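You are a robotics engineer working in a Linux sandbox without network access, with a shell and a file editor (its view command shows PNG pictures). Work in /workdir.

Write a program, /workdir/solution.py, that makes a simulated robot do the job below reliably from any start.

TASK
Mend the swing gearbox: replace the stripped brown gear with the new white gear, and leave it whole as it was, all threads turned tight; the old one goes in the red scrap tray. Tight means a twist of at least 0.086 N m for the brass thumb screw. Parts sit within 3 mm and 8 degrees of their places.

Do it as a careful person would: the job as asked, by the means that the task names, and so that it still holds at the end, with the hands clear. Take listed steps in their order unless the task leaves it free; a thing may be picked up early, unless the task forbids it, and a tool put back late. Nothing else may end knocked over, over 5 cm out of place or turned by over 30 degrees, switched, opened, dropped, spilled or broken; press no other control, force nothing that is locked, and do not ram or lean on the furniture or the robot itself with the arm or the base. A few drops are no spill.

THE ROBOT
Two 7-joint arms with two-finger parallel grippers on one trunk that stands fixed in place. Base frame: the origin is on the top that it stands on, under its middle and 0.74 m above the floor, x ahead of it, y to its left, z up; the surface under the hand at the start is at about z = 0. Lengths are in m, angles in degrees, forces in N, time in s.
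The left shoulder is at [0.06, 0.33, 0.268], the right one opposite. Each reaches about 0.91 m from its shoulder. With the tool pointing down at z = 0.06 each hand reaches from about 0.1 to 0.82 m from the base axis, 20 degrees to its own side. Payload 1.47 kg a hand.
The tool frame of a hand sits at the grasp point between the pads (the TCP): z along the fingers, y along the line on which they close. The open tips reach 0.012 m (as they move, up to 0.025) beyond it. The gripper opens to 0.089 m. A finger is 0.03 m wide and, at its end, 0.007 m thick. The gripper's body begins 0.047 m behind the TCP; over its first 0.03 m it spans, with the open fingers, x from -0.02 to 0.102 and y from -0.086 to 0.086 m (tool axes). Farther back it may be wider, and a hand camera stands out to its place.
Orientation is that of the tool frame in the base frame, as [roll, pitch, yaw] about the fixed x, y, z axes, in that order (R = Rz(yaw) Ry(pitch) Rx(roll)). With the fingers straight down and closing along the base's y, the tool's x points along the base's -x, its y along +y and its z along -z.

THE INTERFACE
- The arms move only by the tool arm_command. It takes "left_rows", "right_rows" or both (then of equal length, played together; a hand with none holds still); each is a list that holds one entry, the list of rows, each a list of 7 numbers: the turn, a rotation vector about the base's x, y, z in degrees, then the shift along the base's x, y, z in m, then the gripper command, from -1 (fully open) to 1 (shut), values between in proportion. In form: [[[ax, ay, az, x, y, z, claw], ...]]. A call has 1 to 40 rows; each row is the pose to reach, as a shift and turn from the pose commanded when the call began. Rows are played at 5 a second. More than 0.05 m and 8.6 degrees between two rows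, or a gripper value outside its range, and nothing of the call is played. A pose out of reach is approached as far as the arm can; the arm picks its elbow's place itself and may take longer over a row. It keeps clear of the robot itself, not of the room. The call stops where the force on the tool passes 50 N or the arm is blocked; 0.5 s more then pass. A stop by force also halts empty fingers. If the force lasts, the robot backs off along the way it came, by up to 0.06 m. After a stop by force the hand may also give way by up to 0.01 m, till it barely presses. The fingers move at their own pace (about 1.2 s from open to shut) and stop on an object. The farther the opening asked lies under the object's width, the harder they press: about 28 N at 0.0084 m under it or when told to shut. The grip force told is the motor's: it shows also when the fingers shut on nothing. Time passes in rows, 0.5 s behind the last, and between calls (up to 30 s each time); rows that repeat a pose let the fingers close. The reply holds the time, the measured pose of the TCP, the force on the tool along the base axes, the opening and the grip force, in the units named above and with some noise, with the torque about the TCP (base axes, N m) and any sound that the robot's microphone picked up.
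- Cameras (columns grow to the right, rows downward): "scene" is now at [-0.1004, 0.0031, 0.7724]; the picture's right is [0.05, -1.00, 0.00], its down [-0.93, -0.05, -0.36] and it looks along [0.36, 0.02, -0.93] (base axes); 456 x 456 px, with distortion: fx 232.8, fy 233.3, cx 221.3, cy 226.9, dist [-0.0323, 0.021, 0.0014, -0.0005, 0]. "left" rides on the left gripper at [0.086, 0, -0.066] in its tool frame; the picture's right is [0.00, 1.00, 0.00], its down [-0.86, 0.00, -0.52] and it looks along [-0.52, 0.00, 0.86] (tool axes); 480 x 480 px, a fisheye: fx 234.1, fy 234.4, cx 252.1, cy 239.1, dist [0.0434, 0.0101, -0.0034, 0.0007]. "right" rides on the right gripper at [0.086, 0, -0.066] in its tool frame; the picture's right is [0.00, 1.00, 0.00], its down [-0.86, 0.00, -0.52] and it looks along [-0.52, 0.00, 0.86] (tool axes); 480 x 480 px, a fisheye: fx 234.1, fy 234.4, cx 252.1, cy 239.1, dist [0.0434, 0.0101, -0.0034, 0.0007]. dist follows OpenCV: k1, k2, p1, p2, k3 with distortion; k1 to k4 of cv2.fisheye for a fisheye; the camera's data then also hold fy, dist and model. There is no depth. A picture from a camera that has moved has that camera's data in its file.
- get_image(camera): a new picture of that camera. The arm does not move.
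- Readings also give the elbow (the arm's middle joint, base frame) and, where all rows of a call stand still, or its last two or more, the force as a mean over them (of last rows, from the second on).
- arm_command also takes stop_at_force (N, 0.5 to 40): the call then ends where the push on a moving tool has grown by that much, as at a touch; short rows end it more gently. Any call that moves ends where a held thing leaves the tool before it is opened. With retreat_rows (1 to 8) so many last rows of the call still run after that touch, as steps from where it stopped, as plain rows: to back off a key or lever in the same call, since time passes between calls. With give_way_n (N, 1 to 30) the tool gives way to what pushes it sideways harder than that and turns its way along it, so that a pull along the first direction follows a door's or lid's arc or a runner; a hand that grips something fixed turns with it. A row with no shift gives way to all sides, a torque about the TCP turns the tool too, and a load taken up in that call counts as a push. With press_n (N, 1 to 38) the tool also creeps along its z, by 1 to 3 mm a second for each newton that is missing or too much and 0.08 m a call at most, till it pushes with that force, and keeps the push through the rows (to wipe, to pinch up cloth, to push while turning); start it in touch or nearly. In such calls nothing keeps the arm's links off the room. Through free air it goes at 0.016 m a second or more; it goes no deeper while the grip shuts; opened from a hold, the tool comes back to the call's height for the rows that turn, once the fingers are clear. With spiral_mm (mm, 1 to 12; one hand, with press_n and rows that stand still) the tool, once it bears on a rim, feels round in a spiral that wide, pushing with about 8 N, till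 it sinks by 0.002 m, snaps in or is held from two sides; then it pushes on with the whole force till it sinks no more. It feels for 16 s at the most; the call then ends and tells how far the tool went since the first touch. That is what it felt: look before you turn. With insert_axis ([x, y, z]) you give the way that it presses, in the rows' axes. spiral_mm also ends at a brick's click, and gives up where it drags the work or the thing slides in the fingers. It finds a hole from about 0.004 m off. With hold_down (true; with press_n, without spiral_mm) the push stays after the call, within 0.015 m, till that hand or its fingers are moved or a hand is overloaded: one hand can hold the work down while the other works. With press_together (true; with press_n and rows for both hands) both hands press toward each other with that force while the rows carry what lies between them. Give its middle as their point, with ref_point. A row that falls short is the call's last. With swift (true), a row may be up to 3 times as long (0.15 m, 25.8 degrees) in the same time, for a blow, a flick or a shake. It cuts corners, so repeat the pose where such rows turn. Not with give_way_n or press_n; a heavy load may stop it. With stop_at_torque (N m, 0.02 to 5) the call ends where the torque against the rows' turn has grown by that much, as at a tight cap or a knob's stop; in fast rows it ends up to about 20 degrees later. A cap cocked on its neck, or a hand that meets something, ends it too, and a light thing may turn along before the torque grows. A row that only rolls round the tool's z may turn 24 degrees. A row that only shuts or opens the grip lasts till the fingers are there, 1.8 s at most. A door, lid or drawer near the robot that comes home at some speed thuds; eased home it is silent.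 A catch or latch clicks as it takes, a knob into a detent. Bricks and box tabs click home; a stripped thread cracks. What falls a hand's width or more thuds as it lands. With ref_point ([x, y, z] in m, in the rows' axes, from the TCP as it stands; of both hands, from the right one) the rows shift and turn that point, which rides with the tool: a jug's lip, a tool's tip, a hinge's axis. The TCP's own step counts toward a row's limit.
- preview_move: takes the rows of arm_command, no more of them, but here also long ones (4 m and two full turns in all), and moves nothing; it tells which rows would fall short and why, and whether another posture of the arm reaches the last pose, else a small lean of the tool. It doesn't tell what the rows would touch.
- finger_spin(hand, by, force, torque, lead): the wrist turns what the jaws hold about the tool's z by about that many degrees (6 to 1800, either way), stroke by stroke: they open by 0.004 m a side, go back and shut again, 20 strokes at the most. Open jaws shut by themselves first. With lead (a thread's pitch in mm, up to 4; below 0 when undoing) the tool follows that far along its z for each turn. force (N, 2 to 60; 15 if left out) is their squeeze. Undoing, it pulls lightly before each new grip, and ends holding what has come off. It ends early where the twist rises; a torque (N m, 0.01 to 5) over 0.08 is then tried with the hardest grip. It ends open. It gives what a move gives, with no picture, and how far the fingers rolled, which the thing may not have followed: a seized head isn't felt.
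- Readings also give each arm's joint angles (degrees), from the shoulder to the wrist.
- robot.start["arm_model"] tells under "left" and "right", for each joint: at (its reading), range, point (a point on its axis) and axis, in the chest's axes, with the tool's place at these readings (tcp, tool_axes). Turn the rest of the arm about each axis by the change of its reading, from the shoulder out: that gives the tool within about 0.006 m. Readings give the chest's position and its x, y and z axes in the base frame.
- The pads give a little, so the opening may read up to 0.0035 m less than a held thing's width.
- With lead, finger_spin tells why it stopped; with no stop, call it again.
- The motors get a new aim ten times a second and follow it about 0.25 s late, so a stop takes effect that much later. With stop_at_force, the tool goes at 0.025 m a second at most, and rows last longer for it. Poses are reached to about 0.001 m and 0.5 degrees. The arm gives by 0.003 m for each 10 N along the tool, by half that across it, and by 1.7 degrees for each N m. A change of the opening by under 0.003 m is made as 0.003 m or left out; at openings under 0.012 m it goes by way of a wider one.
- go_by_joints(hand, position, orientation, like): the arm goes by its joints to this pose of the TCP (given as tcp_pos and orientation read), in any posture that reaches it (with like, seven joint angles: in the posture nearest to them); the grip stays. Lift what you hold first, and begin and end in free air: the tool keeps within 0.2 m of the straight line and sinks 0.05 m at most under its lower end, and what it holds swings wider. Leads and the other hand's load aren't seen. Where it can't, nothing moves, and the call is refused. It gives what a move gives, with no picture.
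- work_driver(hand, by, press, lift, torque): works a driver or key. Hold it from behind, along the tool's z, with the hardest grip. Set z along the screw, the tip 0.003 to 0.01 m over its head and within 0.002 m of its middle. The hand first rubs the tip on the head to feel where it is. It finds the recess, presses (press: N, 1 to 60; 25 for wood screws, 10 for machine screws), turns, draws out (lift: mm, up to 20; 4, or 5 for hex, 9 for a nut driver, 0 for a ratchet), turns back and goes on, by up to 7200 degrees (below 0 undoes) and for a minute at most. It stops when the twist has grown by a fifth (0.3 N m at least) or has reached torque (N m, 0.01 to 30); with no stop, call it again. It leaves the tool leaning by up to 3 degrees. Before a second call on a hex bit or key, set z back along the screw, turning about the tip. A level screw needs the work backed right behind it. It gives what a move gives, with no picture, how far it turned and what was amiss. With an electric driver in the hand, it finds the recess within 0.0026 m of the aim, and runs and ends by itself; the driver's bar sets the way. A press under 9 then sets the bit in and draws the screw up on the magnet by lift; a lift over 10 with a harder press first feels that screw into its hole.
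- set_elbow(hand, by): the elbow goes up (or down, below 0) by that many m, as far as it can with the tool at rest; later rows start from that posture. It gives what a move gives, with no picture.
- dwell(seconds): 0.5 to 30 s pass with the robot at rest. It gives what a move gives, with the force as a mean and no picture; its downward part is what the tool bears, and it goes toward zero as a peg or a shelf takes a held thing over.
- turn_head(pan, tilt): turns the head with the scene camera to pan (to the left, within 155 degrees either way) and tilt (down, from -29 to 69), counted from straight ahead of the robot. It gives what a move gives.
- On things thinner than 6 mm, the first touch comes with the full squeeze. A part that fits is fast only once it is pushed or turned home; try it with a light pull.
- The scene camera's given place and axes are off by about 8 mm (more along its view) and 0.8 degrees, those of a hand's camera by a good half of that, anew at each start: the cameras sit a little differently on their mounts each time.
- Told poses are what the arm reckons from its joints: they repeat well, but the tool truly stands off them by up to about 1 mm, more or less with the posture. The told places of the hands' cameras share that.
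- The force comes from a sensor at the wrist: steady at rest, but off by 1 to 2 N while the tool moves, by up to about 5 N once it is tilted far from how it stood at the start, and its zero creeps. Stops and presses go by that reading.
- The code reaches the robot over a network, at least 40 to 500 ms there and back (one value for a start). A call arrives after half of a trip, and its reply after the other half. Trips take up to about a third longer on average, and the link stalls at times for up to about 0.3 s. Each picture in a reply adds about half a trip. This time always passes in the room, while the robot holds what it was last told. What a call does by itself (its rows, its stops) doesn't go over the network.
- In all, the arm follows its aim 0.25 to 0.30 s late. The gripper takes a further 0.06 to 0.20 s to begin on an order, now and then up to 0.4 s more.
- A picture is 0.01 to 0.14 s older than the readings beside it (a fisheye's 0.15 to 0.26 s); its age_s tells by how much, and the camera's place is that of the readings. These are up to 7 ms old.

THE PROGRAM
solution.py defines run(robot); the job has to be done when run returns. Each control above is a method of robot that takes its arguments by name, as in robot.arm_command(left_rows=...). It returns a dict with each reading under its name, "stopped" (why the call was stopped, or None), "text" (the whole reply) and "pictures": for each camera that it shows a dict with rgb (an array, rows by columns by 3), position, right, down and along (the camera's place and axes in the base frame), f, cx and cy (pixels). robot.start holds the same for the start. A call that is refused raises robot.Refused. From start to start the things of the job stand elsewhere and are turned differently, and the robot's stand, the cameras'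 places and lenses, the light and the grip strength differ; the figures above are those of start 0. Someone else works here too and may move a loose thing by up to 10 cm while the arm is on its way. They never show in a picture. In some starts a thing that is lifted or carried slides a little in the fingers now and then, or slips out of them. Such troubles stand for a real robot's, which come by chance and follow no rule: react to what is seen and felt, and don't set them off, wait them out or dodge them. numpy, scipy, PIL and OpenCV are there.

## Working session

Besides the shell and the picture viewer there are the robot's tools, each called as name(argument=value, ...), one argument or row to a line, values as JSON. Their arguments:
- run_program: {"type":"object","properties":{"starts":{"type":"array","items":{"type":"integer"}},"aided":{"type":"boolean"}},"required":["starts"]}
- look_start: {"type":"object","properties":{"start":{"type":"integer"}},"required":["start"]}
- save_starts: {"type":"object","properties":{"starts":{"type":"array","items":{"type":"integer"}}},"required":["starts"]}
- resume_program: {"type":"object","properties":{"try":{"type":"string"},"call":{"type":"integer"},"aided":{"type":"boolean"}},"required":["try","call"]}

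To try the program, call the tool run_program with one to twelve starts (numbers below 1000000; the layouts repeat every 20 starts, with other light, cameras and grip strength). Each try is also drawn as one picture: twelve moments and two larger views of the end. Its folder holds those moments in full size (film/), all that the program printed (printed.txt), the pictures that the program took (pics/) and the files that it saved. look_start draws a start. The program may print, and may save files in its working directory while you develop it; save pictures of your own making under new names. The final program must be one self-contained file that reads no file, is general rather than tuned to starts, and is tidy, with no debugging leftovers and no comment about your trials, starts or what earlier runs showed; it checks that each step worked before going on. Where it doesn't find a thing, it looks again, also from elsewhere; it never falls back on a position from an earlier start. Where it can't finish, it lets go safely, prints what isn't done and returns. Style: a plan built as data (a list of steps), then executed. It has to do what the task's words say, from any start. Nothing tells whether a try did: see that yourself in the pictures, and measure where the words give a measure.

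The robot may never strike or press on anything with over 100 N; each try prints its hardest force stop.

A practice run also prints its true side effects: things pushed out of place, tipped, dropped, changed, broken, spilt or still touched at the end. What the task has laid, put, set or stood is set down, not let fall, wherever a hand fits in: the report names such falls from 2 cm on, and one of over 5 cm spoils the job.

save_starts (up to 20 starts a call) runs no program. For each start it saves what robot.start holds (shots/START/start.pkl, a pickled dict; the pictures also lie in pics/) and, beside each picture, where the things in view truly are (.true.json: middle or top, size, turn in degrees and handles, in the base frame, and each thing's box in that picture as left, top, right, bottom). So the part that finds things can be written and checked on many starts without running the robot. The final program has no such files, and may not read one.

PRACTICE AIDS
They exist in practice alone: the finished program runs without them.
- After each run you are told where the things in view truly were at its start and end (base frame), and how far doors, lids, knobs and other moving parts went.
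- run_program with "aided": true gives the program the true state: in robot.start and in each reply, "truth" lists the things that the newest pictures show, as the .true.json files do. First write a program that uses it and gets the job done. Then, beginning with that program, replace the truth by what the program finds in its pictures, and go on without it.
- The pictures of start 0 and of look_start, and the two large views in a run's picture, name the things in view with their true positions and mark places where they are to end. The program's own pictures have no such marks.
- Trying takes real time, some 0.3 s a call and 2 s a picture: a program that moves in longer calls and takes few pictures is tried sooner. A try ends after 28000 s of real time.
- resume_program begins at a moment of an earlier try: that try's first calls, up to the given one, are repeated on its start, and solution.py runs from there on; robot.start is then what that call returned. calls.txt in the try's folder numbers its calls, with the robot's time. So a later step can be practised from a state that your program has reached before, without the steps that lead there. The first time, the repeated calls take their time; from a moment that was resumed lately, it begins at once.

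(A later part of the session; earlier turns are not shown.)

run_program(
  starts=[25,21,22,24,26,27,28,31,32,37],
  aided=true,
)

```text
start 25: the program ran to its end; ended at 276 s after 155 calls; force stops 0; side effects: none; picture: runs/018_start25/film.png
truly, at the start (base frame, m): white gear middle [0.145, -0.019, 0.013], turned 167.0 degrees; cream gearbox cover middle [0.323, -0.033, 0.081], turned -90.0 degrees; brass thumb screw middle [0.283, -0.02, 0.081], turned -90.0 degrees; brass thumb screw middle [0.363, -0.02, 0.081], turned -90.0 degrees; black swing knob middle [0.323, -0.02, 0.105], turned -90.0 degrees; red scrap tray top [0.303, 0.235, 0.004], turned -90.0 degrees; red scrap tray middle [0.303, 0.235, 0.012], turned -90.0 degrees; leaflet middle [0.588, 0.051, 0.133], turned -88.0 degrees; black dimmer knob middle [0.353, 0.395, 0.008], turned -90.0 degrees; cream fan regulator middle [0.273, 0.425, 0.02], turned -90.0 degrees; blue regulator knob middle [0.353, 0.455, 0.008], turned -55.0 degrees; screw block middle [0.368, -0.255, 0.009], turned -90.0 degrees; grey dimmer module middle [0.353, 0.52, 0.02], turned -90.0 degrees; white socket module middle [0.273, 0.51, 0.015], turned -90.0 degrees
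truly, at the end (base frame, m): white gear middle [0.145, -0.019, 0.013], turned 167.0 degrees; cream gearbox cover middle [0.323, -0.033, 0.081], turned -90.0 degrees; brass thumb screw middle [0.089, -0.044, 0.007], turned -95.0 degrees; brass thumb screw middle [0.363, -0.02, 0.081], turned -90.0 degrees; black swing knob middle [0.226, -0.095, 0.01], turned -90.0 degrees; red scrap tray top [0.303, 0.235, 0.004], turned -90.0 degrees; white socket module middle [0.273, 0.51, 0.015], turned -90.0 degrees; cream duct ring middle [0.173, -0.77, 0.017], turned -90.0 degrees; cream fan regulator middle [0.273, 0.425, 0.02], turned -90.0 degrees; grey dimmer module middle [0.353, 0.52, 0.02], turned -90.0 degrees; blue regulator knob middle [0.353, 0.455, 0.008], turned -55.0 degrees; black dimmer knob middle [0.353, 0.395, 0.008], turned -90.0 degrees; small black guard middle [0.363, -0.77, 0.02], turned -90.0 degrees; fan switchboard middle [0.333, 0.7, 0.023], turned -90.0 degrees; screw block middle [0.368, -0.255, 0.009], turned -90.0 degrees; red scrap tray middle [0.303, 0.235, 0.012], turned -90.0 degrees
27 86 The near screw: it slipped out of the fingers. Trying again.
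Stopped: the near screw is nowhere to be seen.
Not done: take the near screw out; take the far screw out; lift the cover off; put the brown gear in the scrap tray; fit the white gear; put the cover on; put the far screw in; start the far screw's thread; put the near screw in; start the near screw's thread; tighten the near screw; tighten the far screw; put the knob on; press the knob home; check the work.

start 21: the program ran to its end; ended at 1196 s after 706 calls; force stops 0; side effects: none; picture: runs/018_start21/film.png
truly, at the start (base frame, m): white gear middle [0.42, -0.003, 0.013], turned -106.0 degrees; cream gearbox cover middle [0.323, -0.033, 0.081], turned -90.0 degrees; brass thumb screw middle [0.283, -0.02, 0.081], turned -90.0 degrees; brass thumb screw middle [0.363, -0.02, 0.081], turned -90.0 degrees; black swing knob middle [0.323, -0.02, 0.105], turned -90.0 degrees; red scrap tray top [0.208, 0.029, 0.004], turned -142.0 degrees; screw block middle [0.368, -0.255, 0.009], turned -90.0 degrees; leaflet middle [0.624, 0.012, 0.133], turned -87.0 degrees; red scrap tray middle [0.208, 0.029, 0.012], turned -142.0 degrees; black dimmer knob middle [0.353, 0.395, 0.008], turned -90.0 degrees; cream fan regulator middle [0.273, 0.425, 0.02], turned -90.0 degrees; blue regulator knob middle [0.353, 0.455, 0.008], turned -55.0 degrees
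truly, at the end (base frame, m): white gear middle [0.323, -0.02, 0.069], turned 6.0 degrees; cream gearbox cover middle [0.323, -0.033, 0.081], turned -90.0 degrees; brass thumb screw middle [0.283, -0.02, 0.081], turned -131.0 degrees; brass thumb screw middle [0.363, -0.02, 0.081], turned -42.0 degrees; black swing knob middle [0.323, -0.02, 0.105], turned -89.0 degrees; stripped brown gear middle [0.207, 0.028, 0.017], turned -90.0 degrees; red scrap tray top [0.208, 0.029, 0.004], turned -142.0 degrees; red scrap tray middle [0.208, 0.029, 0.012], turned -142.0 degrees; white socket module middle [0.273, 0.51, 0.015], turned -90.0 degrees; cream fan regulator middle [0.273, 0.425, 0.02], turned -90.0 degrees; grey dimmer module middle [0.353, 0.52, 0.02], turned -90.0 degrees; blue regulator knob middle [0.353, 0.455, 0.008], turned -55.0 degrees; black dimmer knob middle [0.353, 0.395, 0.008], turned -90.0 degrees; screw block middle [0.368, -0.255, 0.009], turned -90.0 degrees; fan switchboard middle [0.333, 0.7, 0.023], turned -90.0 degrees
25 84 199 The far screw: it didn't come off its thread. Trying again.
428 456 485 The white gear: it slipped out of the fingers. Trying again.
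777 The cover: it slipped out of the fingers. Trying again.
802 838 872 898 931 1033 1136 1169 1184 1192

start 22: the program ran to its end; ended at 535 s after 324 calls; force stops 0; side effects: none; picture: runs/018_start22/film.png
truly, at the start (base frame, m): white gear middle [0.186, -0.126, 0.013], turned -101.0 degrees; cream gearbox cover middle [0.323, -0.133, 0.081], turned -90.0 degrees; brass thumb screw middle [0.283, -0.12, 0.081], turned -90.0 degrees; brass thumb screw middle [0.363, -0.12, 0.081], turned -90.0 degrees; black swing knob middle [0.323, -0.12, 0.105], turned -90.0 degrees; red scrap tray top [0.303, 0.135, 0.004], turned -90.0 degrees; screw block middle [0.368, -0.355, 0.009], turned -90.0 degrees; red scrap tray middle [0.303, 0.135, 0.012], turned -90.0 degrees; leaflet middle [0.573, -0.05, 0.133], turned -81.0 degrees; black dimmer knob middle [0.353, 0.295, 0.008], turned -90.0 degrees; cream fan regulator middle [0.273, 0.325, 0.02], turned -90.0 degrees; blue regulator knob middle [0.353, 0.355, 0.008], turned -55.0 degrees
truly, at the end (base frame, m): black crank gear middle [0.323, -0.144, 0.055], turned -90.0 degrees; white gear middle [0.323, -0.12, 0.069], turned -90.0 degrees; cream gearbox cover middle [0.195, 0.281, 0.009], turned 9.0 degrees; brass thumb screw middle [0.368, -0.377, 0.024], turned 107.0 degrees; brass thumb screw middle [0.368, -0.333, 0.024], turned 120.0 degrees; black swing knob middle [0.218, -0.061, 0.01], turned -90.0 degrees; stripped brown gear middle [0.303, 0.135, 0.017], turned -90.0 degrees; red scrap tray top [0.303, 0.135, 0.004], turned -90.0 degrees; leaflet middle [0.573, -0.05, 0.133], turned -81.0 degrees; white socket module middle [0.273, 0.41, 0.015], turned -90.0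 degrees; screw block middle [0.368, -0.355, 0.009], turned -90.0 degrees; fan switchboard middle [0.333, 0.6, 0.023], turned -90.0 degrees; red scrap tray middle [0.303, 0.135, 0.012], turned -90.0 degrees; grey dimmer module middle [0.353, 0.42, 0.02], turned -90.0 degrees; cream fan regulator middle [0.273, 0.325, 0.02], turned -90.0 degrees; blue regulator knob middle [0.353, 0.355, 0.008], turned -55.0 degrees
28 87 207 326 The cover: it slipped out of the fingers. Trying again.
367 404 The white gear: it slipped out of the fingers. Trying again.
488 The cover: it slipped out of the fingers. Trying again.
525 Stopped: the cover isn't on the gearbox.
Not done: put the far screw in; start the far screw's thread; put the near screw in; start the near screw's thread; tighten the near screw; tighten the far screw; put the knob on; press the knob home; check the work.

start 24: the program ran to its end; ended at 757 s after 414 calls; force stops 0; side effects: none; picture: runs/018_start24/film.png
truly, at the start (base frame, m): white gear middle [0.251, -0.268, 0.013], turned -141.0 degrees; cream gearbox cover middle [0.323, -0.183, 0.081], turned -90.0 degrees; brass thumb screw middle [0.283, -0.17, 0.081], turned -90.0 degrees; brass thumb screw middle [0.363, -0.17, 0.081], turned -90.0 degrees; black swing knob middle [0.323, -0.17, 0.105], turned -90.0 degrees; red scrap tray top [0.303, 0.085, 0.004], turned -90.0 degrees; leaflet middle [0.564, -0.168, 0.133], turned -83.0 degrees; red scrap tray middle [0.303, 0.085, 0.012], turned -90.0 degrees; screw block middle [0.368, -0.405, 0.009], turned -90.0 degrees; black dimmer knob middle [0.353, 0.245, 0.008], turned -90.0 degrees
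truly, at the end (base frame, m): white gear middle [0.323, -0.17, 0.069], turned -140.0 degrees; cream gearbox cover middle [0.323, -0.183, 0.081], turned -90.0 degrees; brass thumb screw middle [0.366, -0.385, 0.024], turned 110.0 degrees; brass thumb screw middle [0.363, -0.17, 0.089], turned 173.0 degrees; black swing knob middle [0.215, -0.123, 0.01], turned -87.0 degrees; stripped brown gear middle [0.303, 0.084, 0.017], turned -90.0 degrees; red scrap tray top [0.303, 0.085, 0.004], turned -90.0 degrees; leaflet middle [0.564, -0.168, 0.133], turned -83.0 degrees; screw block middle [0.367, -0.406, 0.009], turned -89.0 degrees; fan switchboard middle [0.333, 0.55, 0.023], turned -90.0 degrees; white socket module middle [0.273, 0.36, 0.015], turned -90.0 degrees; red scrap tray middle [0.303, 0.085, 0.012], turned -90.0 degrees; grey dimmer module middle [0.353, 0.37, 0.02], turned -90.0 degrees; cream fan regulator middle [0.273, 0.275, 0.02], turned -90.0 degrees; blue regulator knob middle [0.353, 0.305, 0.008], turned -55.0 degrees; black dimmer knob middle [0.353, 0.245, 0.008], turned -90.0 degrees
32 87 208 The far screw: it slipped out of the fingers. Trying again.
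The far screw: the fingers came down on something. Trying again.
470 The cover: it slipped out of the fingers. Trying again.
547 581 623 675 720 Stopped: the fingers didn't close on it.
Not done: start the far screw's thread; put the near screw in; start the near screw's thread; tighten the near screw; tighten the far screw; put the knob on; press the knob home; check the work.

start 26: the program ran to its end; ended at 1046 s after 638 calls; force stops 0; side effects: none; picture: runs/018_start26/film.png
truly, at the start (base frame, m): white gear middle [0.373, -0.099, 0.013], turned -129.0 degrees; cream gearbox cover middle [0.273, -0.083, 0.081], turned -90.0 degrees; brass thumb screw middle [0.233, -0.07, 0.081], turned -90.0 degrees; brass thumb screw middle [0.313, -0.07, 0.081], turned -90.0 degrees; black swing knob middle [0.273, -0.07, 0.105], turned -90.0 degrees; red scrap tray top [0.253, 0.185, 0.004], turned -90.0 degrees; leaflet middle [0.512, 0.051, 0.133], turned -91.0 degrees; screw block middle [0.318, -0.305, 0.009], turned -90.0 degrees; red scrap tray middle [0.253, 0.185, 0.012], turned -90.0 degrees; black dimmer knob middle [0.303, 0.345, 0.008], turned -90.0 degrees
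truly, at the end (base frame, m): white gear middle [0.273, -0.07, 0.069], turned 141.0 degrees; cream gearbox cover middle [0.273, -0.083, 0.081], turned -90.0 degrees; brass thumb screw middle [0.233, -0.07, 0.081], turned -132.0 degrees; brass thumb screw middle [0.313, -0.07, 0.081], turned 35.0 degrees; black swing knob middle [0.273, -0.07, 0.105], turned -91.0 degrees; stripped brown gear middle [0.253, 0.187, 0.017], turned -90.0 degrees; red scrap tray top [0.253, 0.185, 0.004], turned -90.0 degrees; red scrap tray middle [0.253, 0.185, 0.012], turned -90.0 degrees; leaflet middle [0.512, 0.051, 0.133], turned -91.0 degrees; white socket module middle [0.223, 0.46, 0.015], turned -90.0 degrees; black dimmer knob middle [0.303, 0.345, 0.008], turned -90.0 degrees; grey dimmer module middle [0.303, 0.47, 0.02], turned -90.0 degrees; cream fan regulator middle [0.223, 0.375, 0.02], turned -90.0 degrees; blue regulator knob middle [0.303, 0.405, 0.008], turned -55.0 degrees; fan switchboard middle [0.283, 0.65, 0.023], turned -90.0 degrees
25 82 210 The far screw: it slipped out of the fingers. Trying again.
425 453 484 The white gear: it slipped out of the fingers. Trying again.
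570 The cover: it slipped out of the fingers. Trying again.
649 676 705 The near screw: it slipped out of the fingers. Trying again.
771 801 898 994 1022 1034 1043

start 27: the program ran to its end; ended at 570 s after 373 calls; force stops 0; side effects: none; picture: runs/018_start27/film.png
truly, at the start (base frame, m): white gear middle [0.331, -0.145, 0.013], turned 81.0 degrees; cream gearbox cover middle [0.273, -0.083, 0.081], turned -90.0 degrees; brass thumb screw middle [0.233, -0.07, 0.081], turned -90.0 degrees; brass thumb screw middle [0.313, -0.07, 0.081], turned -90.0 degrees; black swing knob middle [0.273, -0.07, 0.105], turned -90.0 degrees; red scrap tray top [0.253, 0.185, 0.004], turned -90.0 degrees; leaflet middle [0.538, 0.045, 0.133], turned -101.0 degrees; screw block middle [0.318, -0.305, 0.009], turned -90.0 degrees; red scrap tray middle [0.253, 0.185, 0.012], turned -90.0 degrees; black dimmer knob middle [0.303, 0.345, 0.008], turned -90.0 degrees
truly, at the end (base frame, m): white gear middle [0.331, -0.145, 0.013], turned 81.0 degrees; cream gearbox cover middle [0.273, -0.083, 0.081], turned -90.0 degrees; brass thumb screw middle [0.171, 0.05, 0.007], turned 56.0 degrees; brass thumb screw middle [0.313, -0.07, 0.081], turned -90.0 degrees; black swing knob middle [0.167, -0.02, 0.01], turned -91.0 degrees; red scrap tray top [0.253, 0.185, 0.004], turned -90.0 degrees; red scrap tray middle [0.253, 0.185, 0.012], turned -90.0 degrees; black dimmer knob middle [0.303, 0.345, 0.008], turned -90.0 degrees; cream fan regulator middle [0.223, 0.375, 0.02], turned -90.0 degrees; white socket module middle [0.223, 0.46, 0.015], turned -90.0 degrees; grey dimmer module middle [0.303, 0.47, 0.02], turned -90.0 degrees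; blue regulator knob middle [0.303, 0.405, 0.008], turned -55.0 degrees; leaflet middle [0.538, 0.045, 0.133], turned -101.0 degrees; fan switchboard middle [0.283, 0.65, 0.023], turned -90.0 degrees; screw block middle [0.318, -0.305, 0.009], turned -90.0 degrees
27 81 The near screw: it slipped out of the fingers. Trying again.
The near screw: the arm fell short. Trying again.
Stopped: the screw block is nowhere to be seen.
Not done: take the near screw out; take the far screw out; lift the cover off; put the brown gear in the scrap tray; fit the white gear; put the cover on; put the far screw in; start the far screw's thread; put the near screw in; start the near screw's thread; tighten the near screw; tighten the far screw; put the knob on; press the knob home; check the work.

start 28: the program ran to its end; ended at 550 s after 285 calls; force stops 0; side effects: none; picture: runs/018_start28/film.png
truly, at the start (base frame, m): white gear middle [0.115, -0.043, 0.013], turned -120.0 degrees; cream gearbox cover middle [0.273, -0.083, 0.081], turned -90.0 degrees; brass thumb screw middle [0.233, -0.07, 0.081], turned -90.0 degrees; brass thumb screw middle [0.313, -0.07, 0.081], turned -90.0 degrees; black swing knob middle [0.273, -0.07, 0.105], turned -90.0 degrees; red scrap tray top [0.253, 0.185, 0.004], turned -90.0 degrees; leaflet middle [0.513, -0.092, 0.133], turned -90.0 degrees; screw block middle [0.318, -0.305, 0.009], turned -90.0 degrees; red scrap tray middle [0.253, 0.185, 0.012], turned -90.0 degrees
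truly, at the end (base frame, m): white gear middle [0.115, -0.043, 0.013], turned -120.0 degrees; cream gearbox cover middle [0.274, -0.083, 0.081], turned -89.0 degrees; brass thumb screw middle [0.318, -0.328, 0.024], turned 101.0 degrees; brass thumb screw middle [0.326, -0.105, 0.03], turned 168.0 degrees; black swing knob middle [0.168, 0.007, 0.01], turned -90.0 degrees; red scrap tray top [0.253, 0.185, 0.004], turned -90.0 degrees; leaflet middle [0.513, -0.092, 0.133], turned -90.0 degrees; screw block middle [0.318, -0.306, 0.009], turned -90.0 degrees; white socket module middle [0.223, 0.46, 0.015], turned -90.0 degrees; grey dimmer module middle [0.303, 0.47, 0.02], turned -90.0 degrees; cream fan regulator middle [0.223, 0.375, 0.02], turned -90.0 degrees; blue regulator knob middle [0.303, 0.405, 0.008], turned -55.0 degrees; fan switchboard middle [0.283, 0.65, 0.023], turned -90.0 degrees; black dimmer knob middle [0.303, 0.345, 0.008], turned -90.0 degrees; red scrap tray middle [0.253, 0.185, 0.012], turned -90.0 degrees
29 88 213 The far screw: it slipped out of the fingers. Trying again.
The far screw: the hand can't get at it. Trying again.
The far screw: the hand can't get at it. Trying again.
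The far screw: the hand can't get at it. Trying again.
The far screw: the hand can't get at it. Trying again.
The far screw: the hand can't get at it. Trying again.
The far screw: the hand can't get at it. Trying again.
The far screw: the hand can't get at it. Trying again.
Stopped: the far screw didn't get there in 8 tries.
Not done: take the far screw out; lift the cover off; put the brown gear in the scrap tray; fit the white gear; put the cover on; put the far screw in; start the far screw's thread; put the near screw in; start the near screw's thread; tighten the near screw; tighten the far screw; put the knob on; press the knob home; check the work.

start 31: the program ran to its end; ended at 627 s after 418 calls; force stops 0; side effects: none; picture: runs/018_start31/film.png
truly, at the start (base frame, m): white gear middle [0.265, 0.053, 0.013], turned 31.0 degrees; cream gearbox cover middle [0.323, -0.033, 0.081], turned -90.0 degrees; brass thumb screw middle [0.283, -0.02, 0.081], turned -90.0 degrees; brass thumb screw middle [0.363, -0.02, 0.081], turned -90.0 degrees; black swing knob middle [0.323, -0.02, 0.105], turned -90.0 degrees; red scrap tray top [0.303, 0.235, 0.004], turned -90.0 degrees; red scrap tray middle [0.303, 0.235, 0.012], turned -90.0 degrees; black dimmer knob middle [0.353, 0.395, 0.008], turned -90.0 degrees; leaflet middle [0.601, -0.108, 0.133], turned -86.0 degrees; cream fan regulator middle [0.273, 0.425, 0.02], turned -90.0 degrees; blue regulator knob middle [0.353, 0.455, 0.008], turned -55.0 degrees; screw block middle [0.368, -0.255, 0.009], turned -90.0 degrees; grey dimmer module middle [0.353, 0.52, 0.02], turned -90.0 degrees; white socket module middle [0.273, 0.51, 0.015], turned -90.0 degrees
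truly, at the end (base frame, m): black crank gear middle [0.323, -0.045, 0.055], turned -90.0 degrees; white gear middle [0.265, 0.053, 0.013], turned 31.0 degrees; cream gearbox cover middle [0.189, 0.011, 0.008], turned 79.0 degrees; brass thumb screw middle [0.368, -0.277, 0.024], turned 101.0 degrees; brass thumb screw middle [0.368, -0.232, 0.024], turned -168.0 degrees; black swing knob middle [0.219, -0.069, 0.01], turned -90.0 degrees; stripped brown gear middle [0.323, -0.02, 0.069], turned -90.0 degrees; red scrap tray top [0.303, 0.235, 0.004], turned -90.0 degrees; white socket module middle [0.273, 0.51, 0.015], turned -90.0 degrees; cream fan regulator middle [0.273, 0.425, 0.02], turned -90.0 degrees; grey dimmer module middle [0.353, 0.52, 0.02], turned -90.0 degrees; blue regulator knob middle [0.353, 0.455, 0.008], turned -55.0 degrees; red scrap tray middle [0.303, 0.235, 0.012], turned -90.0 degrees; black dimmer knob middle [0.353, 0.395, 0.008], turned -90.0 degrees; fan switchboard middle [0.333, 0.7, 0.023], turned -90.0 degrees; screw block middle [0.368, -0.255, 0.009], turned -90.0 degrees
26 82 197 The far screw: it slipped out of the fingers. Trying again.
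350 The cover: it slipped out of the fingers. Trying again.
The cover: the fingers didn't close on it. Trying again.
The cover: the fingers didn't close on it. Trying again.
The cover: the fingers didn't close on it. Trying again.
The cover: the fingers didn't close on it. Trying again.
The cover: the fingers didn't close on it. Trying again.
The cover: the fingers didn't close on it. Trying again.
The cover: the fingers didn't close on it. Trying again.
Stopped: the cover didn't get there in 8 tries.
Not done: lift the cover off; put the brown gear in the scrap tray; fit the white gear; put the cover on; put the far screw in; start the far screw's thread; put the near screw in; start the near screw's thread; tighten the near screw; tighten the far screw; put the knob on; press the knob home; check the work.

start 32: the program ran to its end; ended at 583 s after 330 calls; force stops 0; side effects: none; picture: runs/018_start32/film.png
truly, at the start (base frame, m): white gear middle [0.316, -0.168, 0.013], turned 156.0 degrees; cream gearbox cover middle [0.323, -0.033, 0.081], turned -90.0 degrees; brass thumb screw middle [0.283, -0.02, 0.081], turned -90.0 degrees; brass thumb screw middle [0.363, -0.02, 0.081], turned -90.0 degrees; black swing knob middle [0.323, -0.02, 0.105], turned -90.0 degrees; red scrap tray top [0.226, -0.017, 0.004], turned 100.0 degrees; screw block middle [0.368, -0.255, 0.009], turned -90.0 degrees; leaflet middle [0.587, -0.015, 0.133], turned -103.0 degrees; red scrap tray middle [0.226, -0.017, 0.012], turned 100.0 degrees; black dimmer knob middle [0.353, 0.395, 0.008], turned -90.0 degrees; cream fan regulator middle [0.273, 0.425, 0.02], turned -90.0 degrees
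truly, at the end (base frame, m): black crank gear middle [0.323, -0.045, 0.055], turned -90.0 degrees; white gear middle [0.323, -0.02, 0.069], turned 151.0 degrees; cream gearbox cover middle [0.053, 0.099, 0.009], turned -113.0 degrees; brass thumb screw middle [0.368, -0.277, 0.024], turned 102.0 degrees; brass thumb screw middle [0.368, -0.233, 0.024], turned 101.0 degrees; black swing knob middle [0.211, 0.109, 0.01], turned -86.0 degrees; stripped brown gear middle [0.223, -0.004, 0.017], turned -61.0 degrees; red scrap tray top [0.226, -0.017, 0.004], turned 100.0 degrees; red scrap tray middle [0.226, -0.017, 0.012], turned 100.0 degrees; leaflet middle [0.587, -0.015, 0.133], turned -103.0 degrees; white socket module middle [0.273, 0.51, 0.015], turned -90.0 degrees; cream fan regulator middle [0.273, 0.425, 0.02], turned -90.0 degrees; screw block middle [0.368, -0.255, 0.009], turned -90.0 degrees; grey dimmer module middle [0.353, 0.52, 0.02], turned -90.0 degrees; blue regulator knob middle [0.353, 0.455, 0.008], turned -55.0 degrees; black dimmer knob middle [0.353, 0.395, 0.008], turned -90.0 degrees
29 90 230 358 The cover: it slipped out of the fingers. Trying again.
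407 447 The white gear: it slipped out of the fingers. Trying again.
541 The cover: it slipped out of the fingers. Trying again.
574 Stopped: the cover isn't on the gearbox.
Not done: put the far screw in; start the far screw's thread; put the near screw in; start the near screw's thread; tighten the near screw; tighten the far screw; put the knob on; press the knob home; check the work.

start 37: the program ran to its end; ended at 353 s after 195 calls; force stops 0; side effects: none; picture: runs/018_start37/film.png
truly, at the start (base frame, m): white gear middle [0.419, -0.188, 0.013], turned 172.0 degrees; cream gearbox cover middle [0.323, -0.233, 0.081], turned -90.0 degrees; brass thumb screw middle [0.283, -0.22, 0.081], turned -90.0 degrees; brass thumb screw middle [0.363, -0.22, 0.081], turned -90.0 degrees; black swing knob middle [0.323, -0.22, 0.105], turned -90.0 degrees; red scrap tray top [0.303, 0.035, 0.004], turned -90.0 degrees; screw block middle [0.368, -0.455, 0.009], turned -90.0 degrees; leaflet middle [0.589, -0.248, 0.133], turned -78.0 degrees; red scrap tray middle [0.303, 0.035, 0.012], turned -90.0 degrees; black dimmer knob middle [0.353, 0.195, 0.008], turned -90.0 degrees
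truly, at the end (base frame, m): white gear middle [0.419, -0.188, 0.013], turned 172.0 degrees; cream gearbox cover middle [0.323, -0.233, 0.081], turned -90.0 degrees; brass thumb screw middle [0.146, -0.25, 0.007], turned -90.0 degrees; brass thumb screw middle [0.363, -0.22, 0.081], turned -90.0 degrees; black swing knob middle [0.179, -0.166, 0.01], turned -94.0 degrees; red scrap tray top [0.303, 0.035, 0.004], turned -90.0 degrees; cream fan regulator middle [0.273, 0.225, 0.02], turned -90.0 degrees; white socket module middle [0.273, 0.31, 0.015], turned -90.0 degrees; black dimmer knob middle [0.353, 0.195, 0.008], turned -90.0 degrees; red scrap tray middle [0.303, 0.035, 0.012], turned -90.0 degrees; blue regulator knob middle [0.353, 0.255, 0.008], turned -55.0 degrees; grey dimmer module middle [0.353, 0.32, 0.02], turned -90.0 degrees; fan switchboard middle [0.333, 0.5, 0.023], turned -90.0 degrees
32 The knob: it slipped out of the fingers. Trying again.
96 The near screw: the fingers didn't close on it. Trying again.
Stopped: the near screw is nowhere to be seen.
Not done: take the near screw out; take the far screw out; lift the cover off; put the brown gear in the scrap tray; fit the white gear; put the cover on; put the far screw in; start the far screw's thread; put the near screw in; start the near screw's thread; tighten the near screw; tighten the far screw; put the knob on; press the knob home; check the work.
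```

```bash
cd /workdir; python3 dev/sum.py 018_start25 018_start37 018_start27 018_start24 018_start21 | grep -v "Not done" | cut -c1-220 | uniq -f2 | head -150
```

```text
#### 018_start25
 s0 [21]   measure_gearbox (1.2s) (6, 0.79, [323.4, -20.4], 0.13, [1.3, 2.1, -1.0], 'ERR [0.4, -0.4, 0.0] true yaw -90.0 tilt 0')
 s2 [97] == DROP near screw from [289.0, -40.0, 103.0] rel [-35.0, -20.0, 103.0] -> [([89.0, -44.0, 7.0], 67), ([363.0, -20.0, 81.0], 0)]
 s2 [97] == The near screw: it slipped out of the fingers. Trying again.
 s2 [104]   find near screw loose merit 1.57 at [75.4, -46.9, 1.6] lean 67 heading 2.5 ERR [-0.8, -2.3, 0.1] true yaw -95.0 tilt 67
 s2 [108]   find near screw None
 s2 [113]   find near screw loose merit 1.40 at [78.9, -47.6, 1.6] lean 67 heading 4.4 ERR [2.7, -2.6, 0.1] true yaw -95.0 tilt 67
 s2 [116]   find near screw loose merit 1.20 at [96.8, -45.9, 28.0] lean 180 heading 180.0 ERR [7.8, -1.9, 7.0] true yaw -95.0 tilt 67 MOVED from [78.9, -47.6, 1.6]
 s2 [119]   find near screw loose merit 1.37 at [75.6, -45.4, 1.6] lean 67 heading 0.2 ERR [-0.6, -1.3, 0.1] true yaw -95.0 tilt 67 MOVED from [96.8, -45.9, 28.0]
 s2 [123]   find near screw loose merit 1.20 at [110.0, -37.9, 0.0] lean 0 heading 0.0 ERR [21.0, 6.1, 7.0] true yaw -95.0 tilt 67 MOVED from [75.6, -45.4, 1.6]
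 s2 [127]   find near screw loose merit 1.32 at [82.0, -31.7, 8.7] lean 90 heading -50.3 ERR [1.9, 1.6, 1.7] true yaw -95.0 tilt 67 MOVED from [110.0, -37.9, 0.0]
 s2 [130]   find near screw None
 s2 [138]   find screw block None
 s2 [141]   find near screw None
 s2 [141]   find screw block None
 s2 [145]   find near screw None
 s2 [145]   find screw block loose merit 1.47 at [368.1, -265.8, 0.0] lean 0 heading 90.1 ERR [0.1, -10.8, 0.0] true yaw -90.0 tilt 0 MOVED from [368.0, -254.3, 0.0]
 s2 [145]   find near screw None
 s2 [148]   find screw block None
 s2 [151]   find near screw None
 s2 [151]   find screw block None
 s2 [154]   find near screw None
 s2 [154]   find screw block None
 s2 [154] == Stopped: the near screw is nowhere to be seen.
 steps done 2
#### 018_start37
 s0 [21]   measure_gearbox (1.1s) (6, 0.72, [323.2, -219.4], -0.2, [4.5, 3.0, -6.1], 'ERR [0.2, 0.6, 0.0] true yaw -90.0 tilt 0')
 s1  [35] t76.7 arm_command n2  p[264.3, -166.0, 154.5] o[-180.0, 0.0, 89.7] F[-0.1, -0.1, -0.3] Tz-0.01 w0.0316 heard: thud
 s1 [36] == DROP knob from [264.0, -166.0, 126.0] rel [-59.0, 53.0, 126.0] -> [([179.0, -166.0, 10.0], 0)]
 s1 [36] == The knob: it slipped out of the fingers. Trying again.
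 s1 [53]   find_fallen (3.3s) ('knob', 3, 'merit 1.77 at [179.1, -165.3, 9.1] lean 1 az 125 ERR [0.1, 0.7, -0.9] true yaw -94.0 tilt 0')
 s2  [139] t285.2 arm_command n10  p[284.7, -219.3, 112.7] o[-179.9, 0.4, 29.4] F[-0.1, -0.1, 0.0] Tz-0.01 w0.0 heard: thud
 s2 [140] == The near screw: the fingers didn't close on it. Trying again.
 s2 [149]   find near screw loose merit 1.42 at [157.7, -256.2, 1.6] lean 67 heading 138.4 ERR [2.1, 2.3, 0.1] true yaw -90.0 tilt 67
 s2 [151]   find near screw loose merit 1.38 at [122.6, -247.6, 1.6] lean 67 heading -0.3 ERR [-10.5, 2.3, 0.1] true yaw -90.0 tilt 67 MOVED from [157.7, -256.2, 1.6]
 s2 [155]   find near screw loose merit 1.36 at [126.2, -245.3, 1.6] lean 67 heading 8.6 ERR [-7.0, 6.6, 0.1] true yaw -90.0 tilt 67
 s2 [159]   find near screw loose merit 1.35 at [146.4, -237.2, 0.0] lean 0 heading 0.0 ERR [0.4, 12.8, 7.0] true yaw -90.0 tilt 67 MOVED from [126.2, -245.3, 1.6]
 s2 [162]   find near screw None
 s2 [165]   find near screw loose merit 1.38 at [155.2, -256.0, 1.6] lean 67 heading 140.0 ERR [-0.7, 2.3, 0.1] true yaw -90.0 tilt 67 MOVED from [146.4, -237.2, 0.0]
 s2 [169]   find near screw loose merit 1.10 at [129.6, -256.6, 1.6] lean 67 heading 45.6 ERR [-7.4, 2.6, 0.1] true yaw -90.0 tilt 67 MOVED from [155.2, -256.0, 1.6]
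 s2 [173]   find near screw None
 s2 [173]   find screw block None
 s2 [176]   find near screw None
 s2 [185]   find screw block None
 s2 [188]   find near screw None
 s2 [188]   find screw block None
 s2 [191]   find near screw None
 s2 [191]   find screw block None
 s2 [194]   find near screw None
 s2 [194]   find screw block None
 s2 [194] == Stopped: the near screw is nowhere to be seen.
 steps done 2
#### 018_start27
 s0 [21]   measure_gearbox (1.2s) (6, 0.75, [273.8, -69.8], -0.21, [-1.2, -3.3, -0.9], 'ERR [0.8, 0.2, 0.0] true yaw -90.0 tilt 0')
 s2 [101] == DROP near screw from [241.0, -89.0, 103.0] rel [-33.0, -19.0, 103.0] -> [([143.0, -118.0, 9.0], 90), ([313.0, -70.0, 81.0], 0)]
 s2 [101] == The near screw: it slipped out of the fingers. Trying again.
 s2 [119]   find_fallen (3.8s) ('near screw', 3, 'merit 1.66 at [144.1, -117.9, 8.7] lean 90 az -166 ERR [1.1, 0.1, -0.3] true yaw 104.0 tilt 90')
 s2 [156]   find_fallen (3.9s) ('near screw', 3, 'merit 1.77 at [169.3, 53.2, 8.7] lean 90 az 135 ERR [1.3, 0.2, -0.3] true yaw 44.0 tilt 90')
 s2 [195]   find_fallen (4.2s) ('near screw', 3, 'merit 1.58 at [168.6, 52.8, 8.7] lean 90 az 138 ERR [0.6, 0.8, -0.3] true yaw 45.0 tilt 90')
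 s2 [231]   find_fallen (4.1s) ('near screw', 3, 'merit 1.65 at [168.6, 53.2, 8.7] lean 90 az 134 ERR [0.6, 0.2, -0.3] true yaw 45.0 tilt 90')
 s2 [267]   find_fallen (4.0s) ('near screw', 3, 'merit 1.68 at [170.6, 55.0, 8.7] lean 90 az 132 ERR [0.6, 0.0, -0.3] true yaw 43.0 tilt 90')
 s2 [303]   find_fallen (3.8s) ('near screw', 3, 'merit 1.66 at [171.5, 49.6, 7.1] lean 67 az 136 ERR [0.5, -0.4, 0.1] true yaw 58.0 tilt 68')
 s2 [307] == The near screw: the arm fell short. Trying again.
 s2 [326]   find_fallen (4.1s) ('near screw', 3, 'merit 1.64 at [171.4, 49.9, 7.1] lean 67 az 131 ERR [0.4, -0.1, 0.1] true yaw 58.0 tilt 68')
 s2 [354] == Stopped: the screw block is nowhere to be seen.
 steps done 2
#### 018_start24
 s0 [21]   measure_gearbox (1.1s) (6, 0.81, [322.7, -170.3], -0.29, [4.4, 5.4, -4.4], 'ERR [-0.3, -0.3, 0.0] true yaw -90.0 tilt 0')
 s3 [153] == DROP far screw from [367.0, -424.0, 103.0] rel [44.0, -254.0, 103.0] -> [([368.0, -383.0, 24.0], 0), ([385.0, -393.0, 32.0], 180)]
 s3 [153] == The far screw: it slipped out of the fingers. Trying again.
 s3 [170]   find_fallen (4.0s) ('far screw', 3, 'merit 1.61 at [385.2, -392.9, 14.0] lean 0 az 0 ERR [0.2, 0.1, -18.0] true yaw 167.0 tilt 180')
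 s3 [170]   choose_grip (29.5s) ('far screw', [385.2, -392.9, 41.8], [-90.3, 0.0], 0.018, 'block')
 s3 [175]   find far screw fallen merit 2.06 at [384.7, -392.9, 0.0] lean 0 heading 0.2 ERR [-0.3, 0.1, -18.0] true yaw 167.0 tilt 180
 s3 [175]   choose_grip (27.1s) ('far screw', [384.7, -392.9, 41.8], [-90.3, 0.0], 0.018, 'block')
 s3 [179] == The far screw: the fingers came down on something. Trying again.
 s3 [184]   find far screw fallen merit 2.24 at [384.6, -393.2, 0.0] lean 0 heading 0.2 ERR [-0.4, -0.2, -18.0] true yaw 167.0 tilt 180
 s3 [194]   find_fallen (3.9s) ('far screw', 3, 'merit 1.63 at [385.2, -392.4, 16.6] lean 4 az -80 ERR [0.2, 0.6, -15.4] true yaw 167.0 tilt 180')
 s3 [194]   choose_grip (6.9s) ('far screw', [385.3, -393.0, 44.4], [-195.3, 0.0], 0.018, 'block')
 s3 [198]   find far screw fallen merit 2.09 at [384.7, -391.5, 2.7] lean 4 heading 0.1 ERR [-0.1, 0.4, -15.4] true yaw 167.0 tilt 180
 s3 [198]   choose_grip (6.8s) ('far screw', [385.0, -393.2, 44.4], [-195.3, 0.0], 0.018, 'block')
 s3 [207]   memorise (0.0s) ('far screw', [-1.0, -0.0, 42.0], 'seems', [0.0, 0.1], -0.2, 'ERR [-0.6, 0.2, -15.4] true yaw 169.0 tilt 179')
 s3 [215]   update (0.4s) ('far screw', [-1.0, -0.0, 40.8], 'lean', 0.4, 105.1, 'ERR [-0.1, 0.5, -14.3] true yaw -86.0 tilt 179')
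 s3 [223]   sink (0.0s) (np.True_, [0.3, 0.2, -5.9])
 s3 [226]   find far screw block merit 1.95 at [366.8, -429.8, 10.0] lean 0 heading -88.7 ERR [-0.2, -0.8, -8.0] true yaw -85.0 tilt 180
 s4 [244] == DROP cover from [240.0, -87.0, 132.0] rel [-82.0, 83.0, 132.0] -> [([227.0, -89.0, 25.0], 21)]
 s4 [244] == The cover: it slipped out of the fingers. Trying again.
 s4 [250]   find cover loose merit 1.28 at [229.7, -77.8, 0.0] lean 0 heading -2.5 ERR [2.1, -2.1, -16.5] true yaw -96.0 tilt 21
 s4 [264]   find_fallen (1.9s) ('cover', 3, 'merit 1.82 at [228.3, -76.3, 22.4] lean 20 az 130 ERR [-0.1, -0.1, 0.7] true yaw -96.0 tilt 21')
 s7  [362] t669.5 arm_command n2 {'press_n': 6, 'spiral_mm': 3, 'insert_axis': [0, 0, -1]} p[322.8, -170.1, 101.4] o[179.9, -0.7, 87.8] F[-0.7, 0.0, 7.5] Tz0.03 w0.023
 s8 [383]   find far screw block merit 2.17 at [366.4, -425.9, 10.0] lean 0 heading -88.7 ERR [-0.6, 3.1, -8.0] true yaw -85.0 tilt 180
 s8 [388]   memorise (0.0s) ('far screw', [0.1, 0.0, 41.9], 'seems', [1.4, 0.1], -88.6, 'ERR [-0.1, 2.8, -8.2] true yaw -85.0 tilt 180')
 s8 [392]   update (0.4s) ('far screw', [0.1, 0.0, 41.9], 'lean', 0.1, -88.5, 'ERR [-0.1, 2.7, -8.6] true yaw -84.0 tilt 179')
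 s8 [396]   sink (0.0s) (np.True_, [0.2, 0.0, -5.0])
 s8 [399]   find far screw seat merit 2.01 at [362.6, -170.4, 67.0] lean 0 heading -0.3 ERR [-0.4, 3.6, -8.0] true yaw -84.0 tilt 180
 s9 [413] == Stopped: the fingers didn't close on it.
 steps done 9
#### 018_start21
 s0 [21]   measure_gearbox (1.2s) (6, 0.66, [323.2, -19.0], 0.28, [1.9, -2.2, 4.4], 'ERR [0.2, 1.0, 0.0] true yaw -90.0 tilt 0')
 s1 [47]   find knob loose merit 2.01 at [222.2, -84.8, 0.0] lean 0 heading 0.0 ERR [0.2, 2.2, 0.0] true yaw -90.0 tilt 0
 s3 [191] == The far screw: it didn't come off its thread. Trying again.
 s5 [267]   find scrap tray loose merit 1.36 at [208.3, 29.7, 0.0] lean 0 heading -137.6 ERR [0.3, 0.7, 0.0] true yaw -142.0 tilt 0
 s6 [292] == DROP white gear from [420.0, -3.0, 65.0] rel [97.0, 16.0, 65.0] -> [([463.0, 119.0, 11.0], 109)]
 s6 [292] == The white gear: it slipped out of the fingers. Trying again.
 s6 [298]   find white gear None
 s6 [301]   find white gear loose merit 1.75 at [454.8, 131.0, 15.1] lean 109 heading 130.7 ERR [-0.2, 2.7, -0.1] true yaw -149.0 tilt 109
 s6 [313]   find_fallen (4.3s) ('white gear', 3, 'merit 1.65 at [463.8, 119.8, 10.9] lean 109 az -49 ERR [0.8, 0.8, -0.1] true yaw -149.0 tilt 109')
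 s6 [353]   find_fallen (4.4s) ('white gear', 3, 'merit 1.72 at [446.2, -113.4, 12.7] lean 90 az -89 ERR [0.2, 0.6, -0.3] true yaw -179.0 tilt 90')
 s6 [396]   find_fallen (4.1s) ('white gear', 3, 'merit 1.79 at [398.6, -110.4, 10.9] lean 109 az 91 ERR [0.6, 0.6, -0.1] true yaw -11.0 tilt 109')
 s6 [433]   find_fallen (4.6s) ('white gear', 3, 'merit 1.86 at [446.8, -111.4, 12.7] lean 90 az -92 ERR [0.8, 0.6, -0.3] true yaw 179.0 tilt 90')
 s7 [501] == DROP cover from [322.0, -21.0, 135.0] rel [-1.0, -2.0, 135.0] -> [([325.0, -31.0, 90.0], 13)]
 s7 [501] == The cover: it slipped out of the fingers. Trying again.
 s7 [507]   find cover seat merit 1.84 at [323.3, -18.9, 69.6] lean 0 heading 0.7 ERR [-1.5, -1.2, -11.9] true yaw -79.0 tilt 13
 s8 [510]   find cover seat merit 1.83 at [323.0, -18.9, 70.2] lean 0 heading -0.3 ERR [-2.1, -1.2, -11.3] true yaw -79.0 tilt 13
 s14 [670]   memorise (0.0s) ('knob', [0.2, 0.0, 27.5], 'seems', [-0.9, 0.7], 0.1, 'ERR [-0.6, 2.3, -0.2] true yaw -90.0 tilt 0')
 s14  [680] t1164.4 arm_command n2 {'press_n': 6, 'spiral_mm': 3, 'insert_axis': [0, 0, -1]} p[323.1, -19.3, 123.6] o[179.8, -0.5, 90.1] F[-0.5, 1.5, 1.7] Tz0.0 w0.0196 stopped in row 2 (right hand): it sank and bears ag
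 s16 [702]   find scrap tray loose merit 1.30 at [208.6, 30.4, 0.0] lean 0 heading -137.5 ERR [0.6, 1.4, 0.0] true yaw -142.0 tilt 0
 steps done 17
```

```bash
cd /workdir; ls; wc -l src/*.py; ls runs | tail -40
```

```text
dev
pics
runs
shots
solution.py
src
start0
v
  103 src/00_head.py
  116 src/10_shapes.py
  135 src/15_things.py
  210 src/20_view.py
  302 src/30_bench.py
  142 src/40_arm.py
  266 src/50_planner.py
  409 src/60_mender.py
   41 src/70_plan.py
 1724 total
014_start10
014_start14
014_start16
014_start18
014_start5
014_start9
015_start1
015_start2
015_start4
015_start6
016_start1
016_start10
016_start11
016_start12
016_start15
016_start17
016_start19
016_start2
016_start4
016_start6
016_start7
016_start8
017_start0
017_start12
017_start13
017_start15
017_start16
017_start3
017_start5
017_start9
018_start21
018_start22
018_start24
018_start25
018_start26
018_start27
018_start28
018_start31
018_start32
018_start37
```

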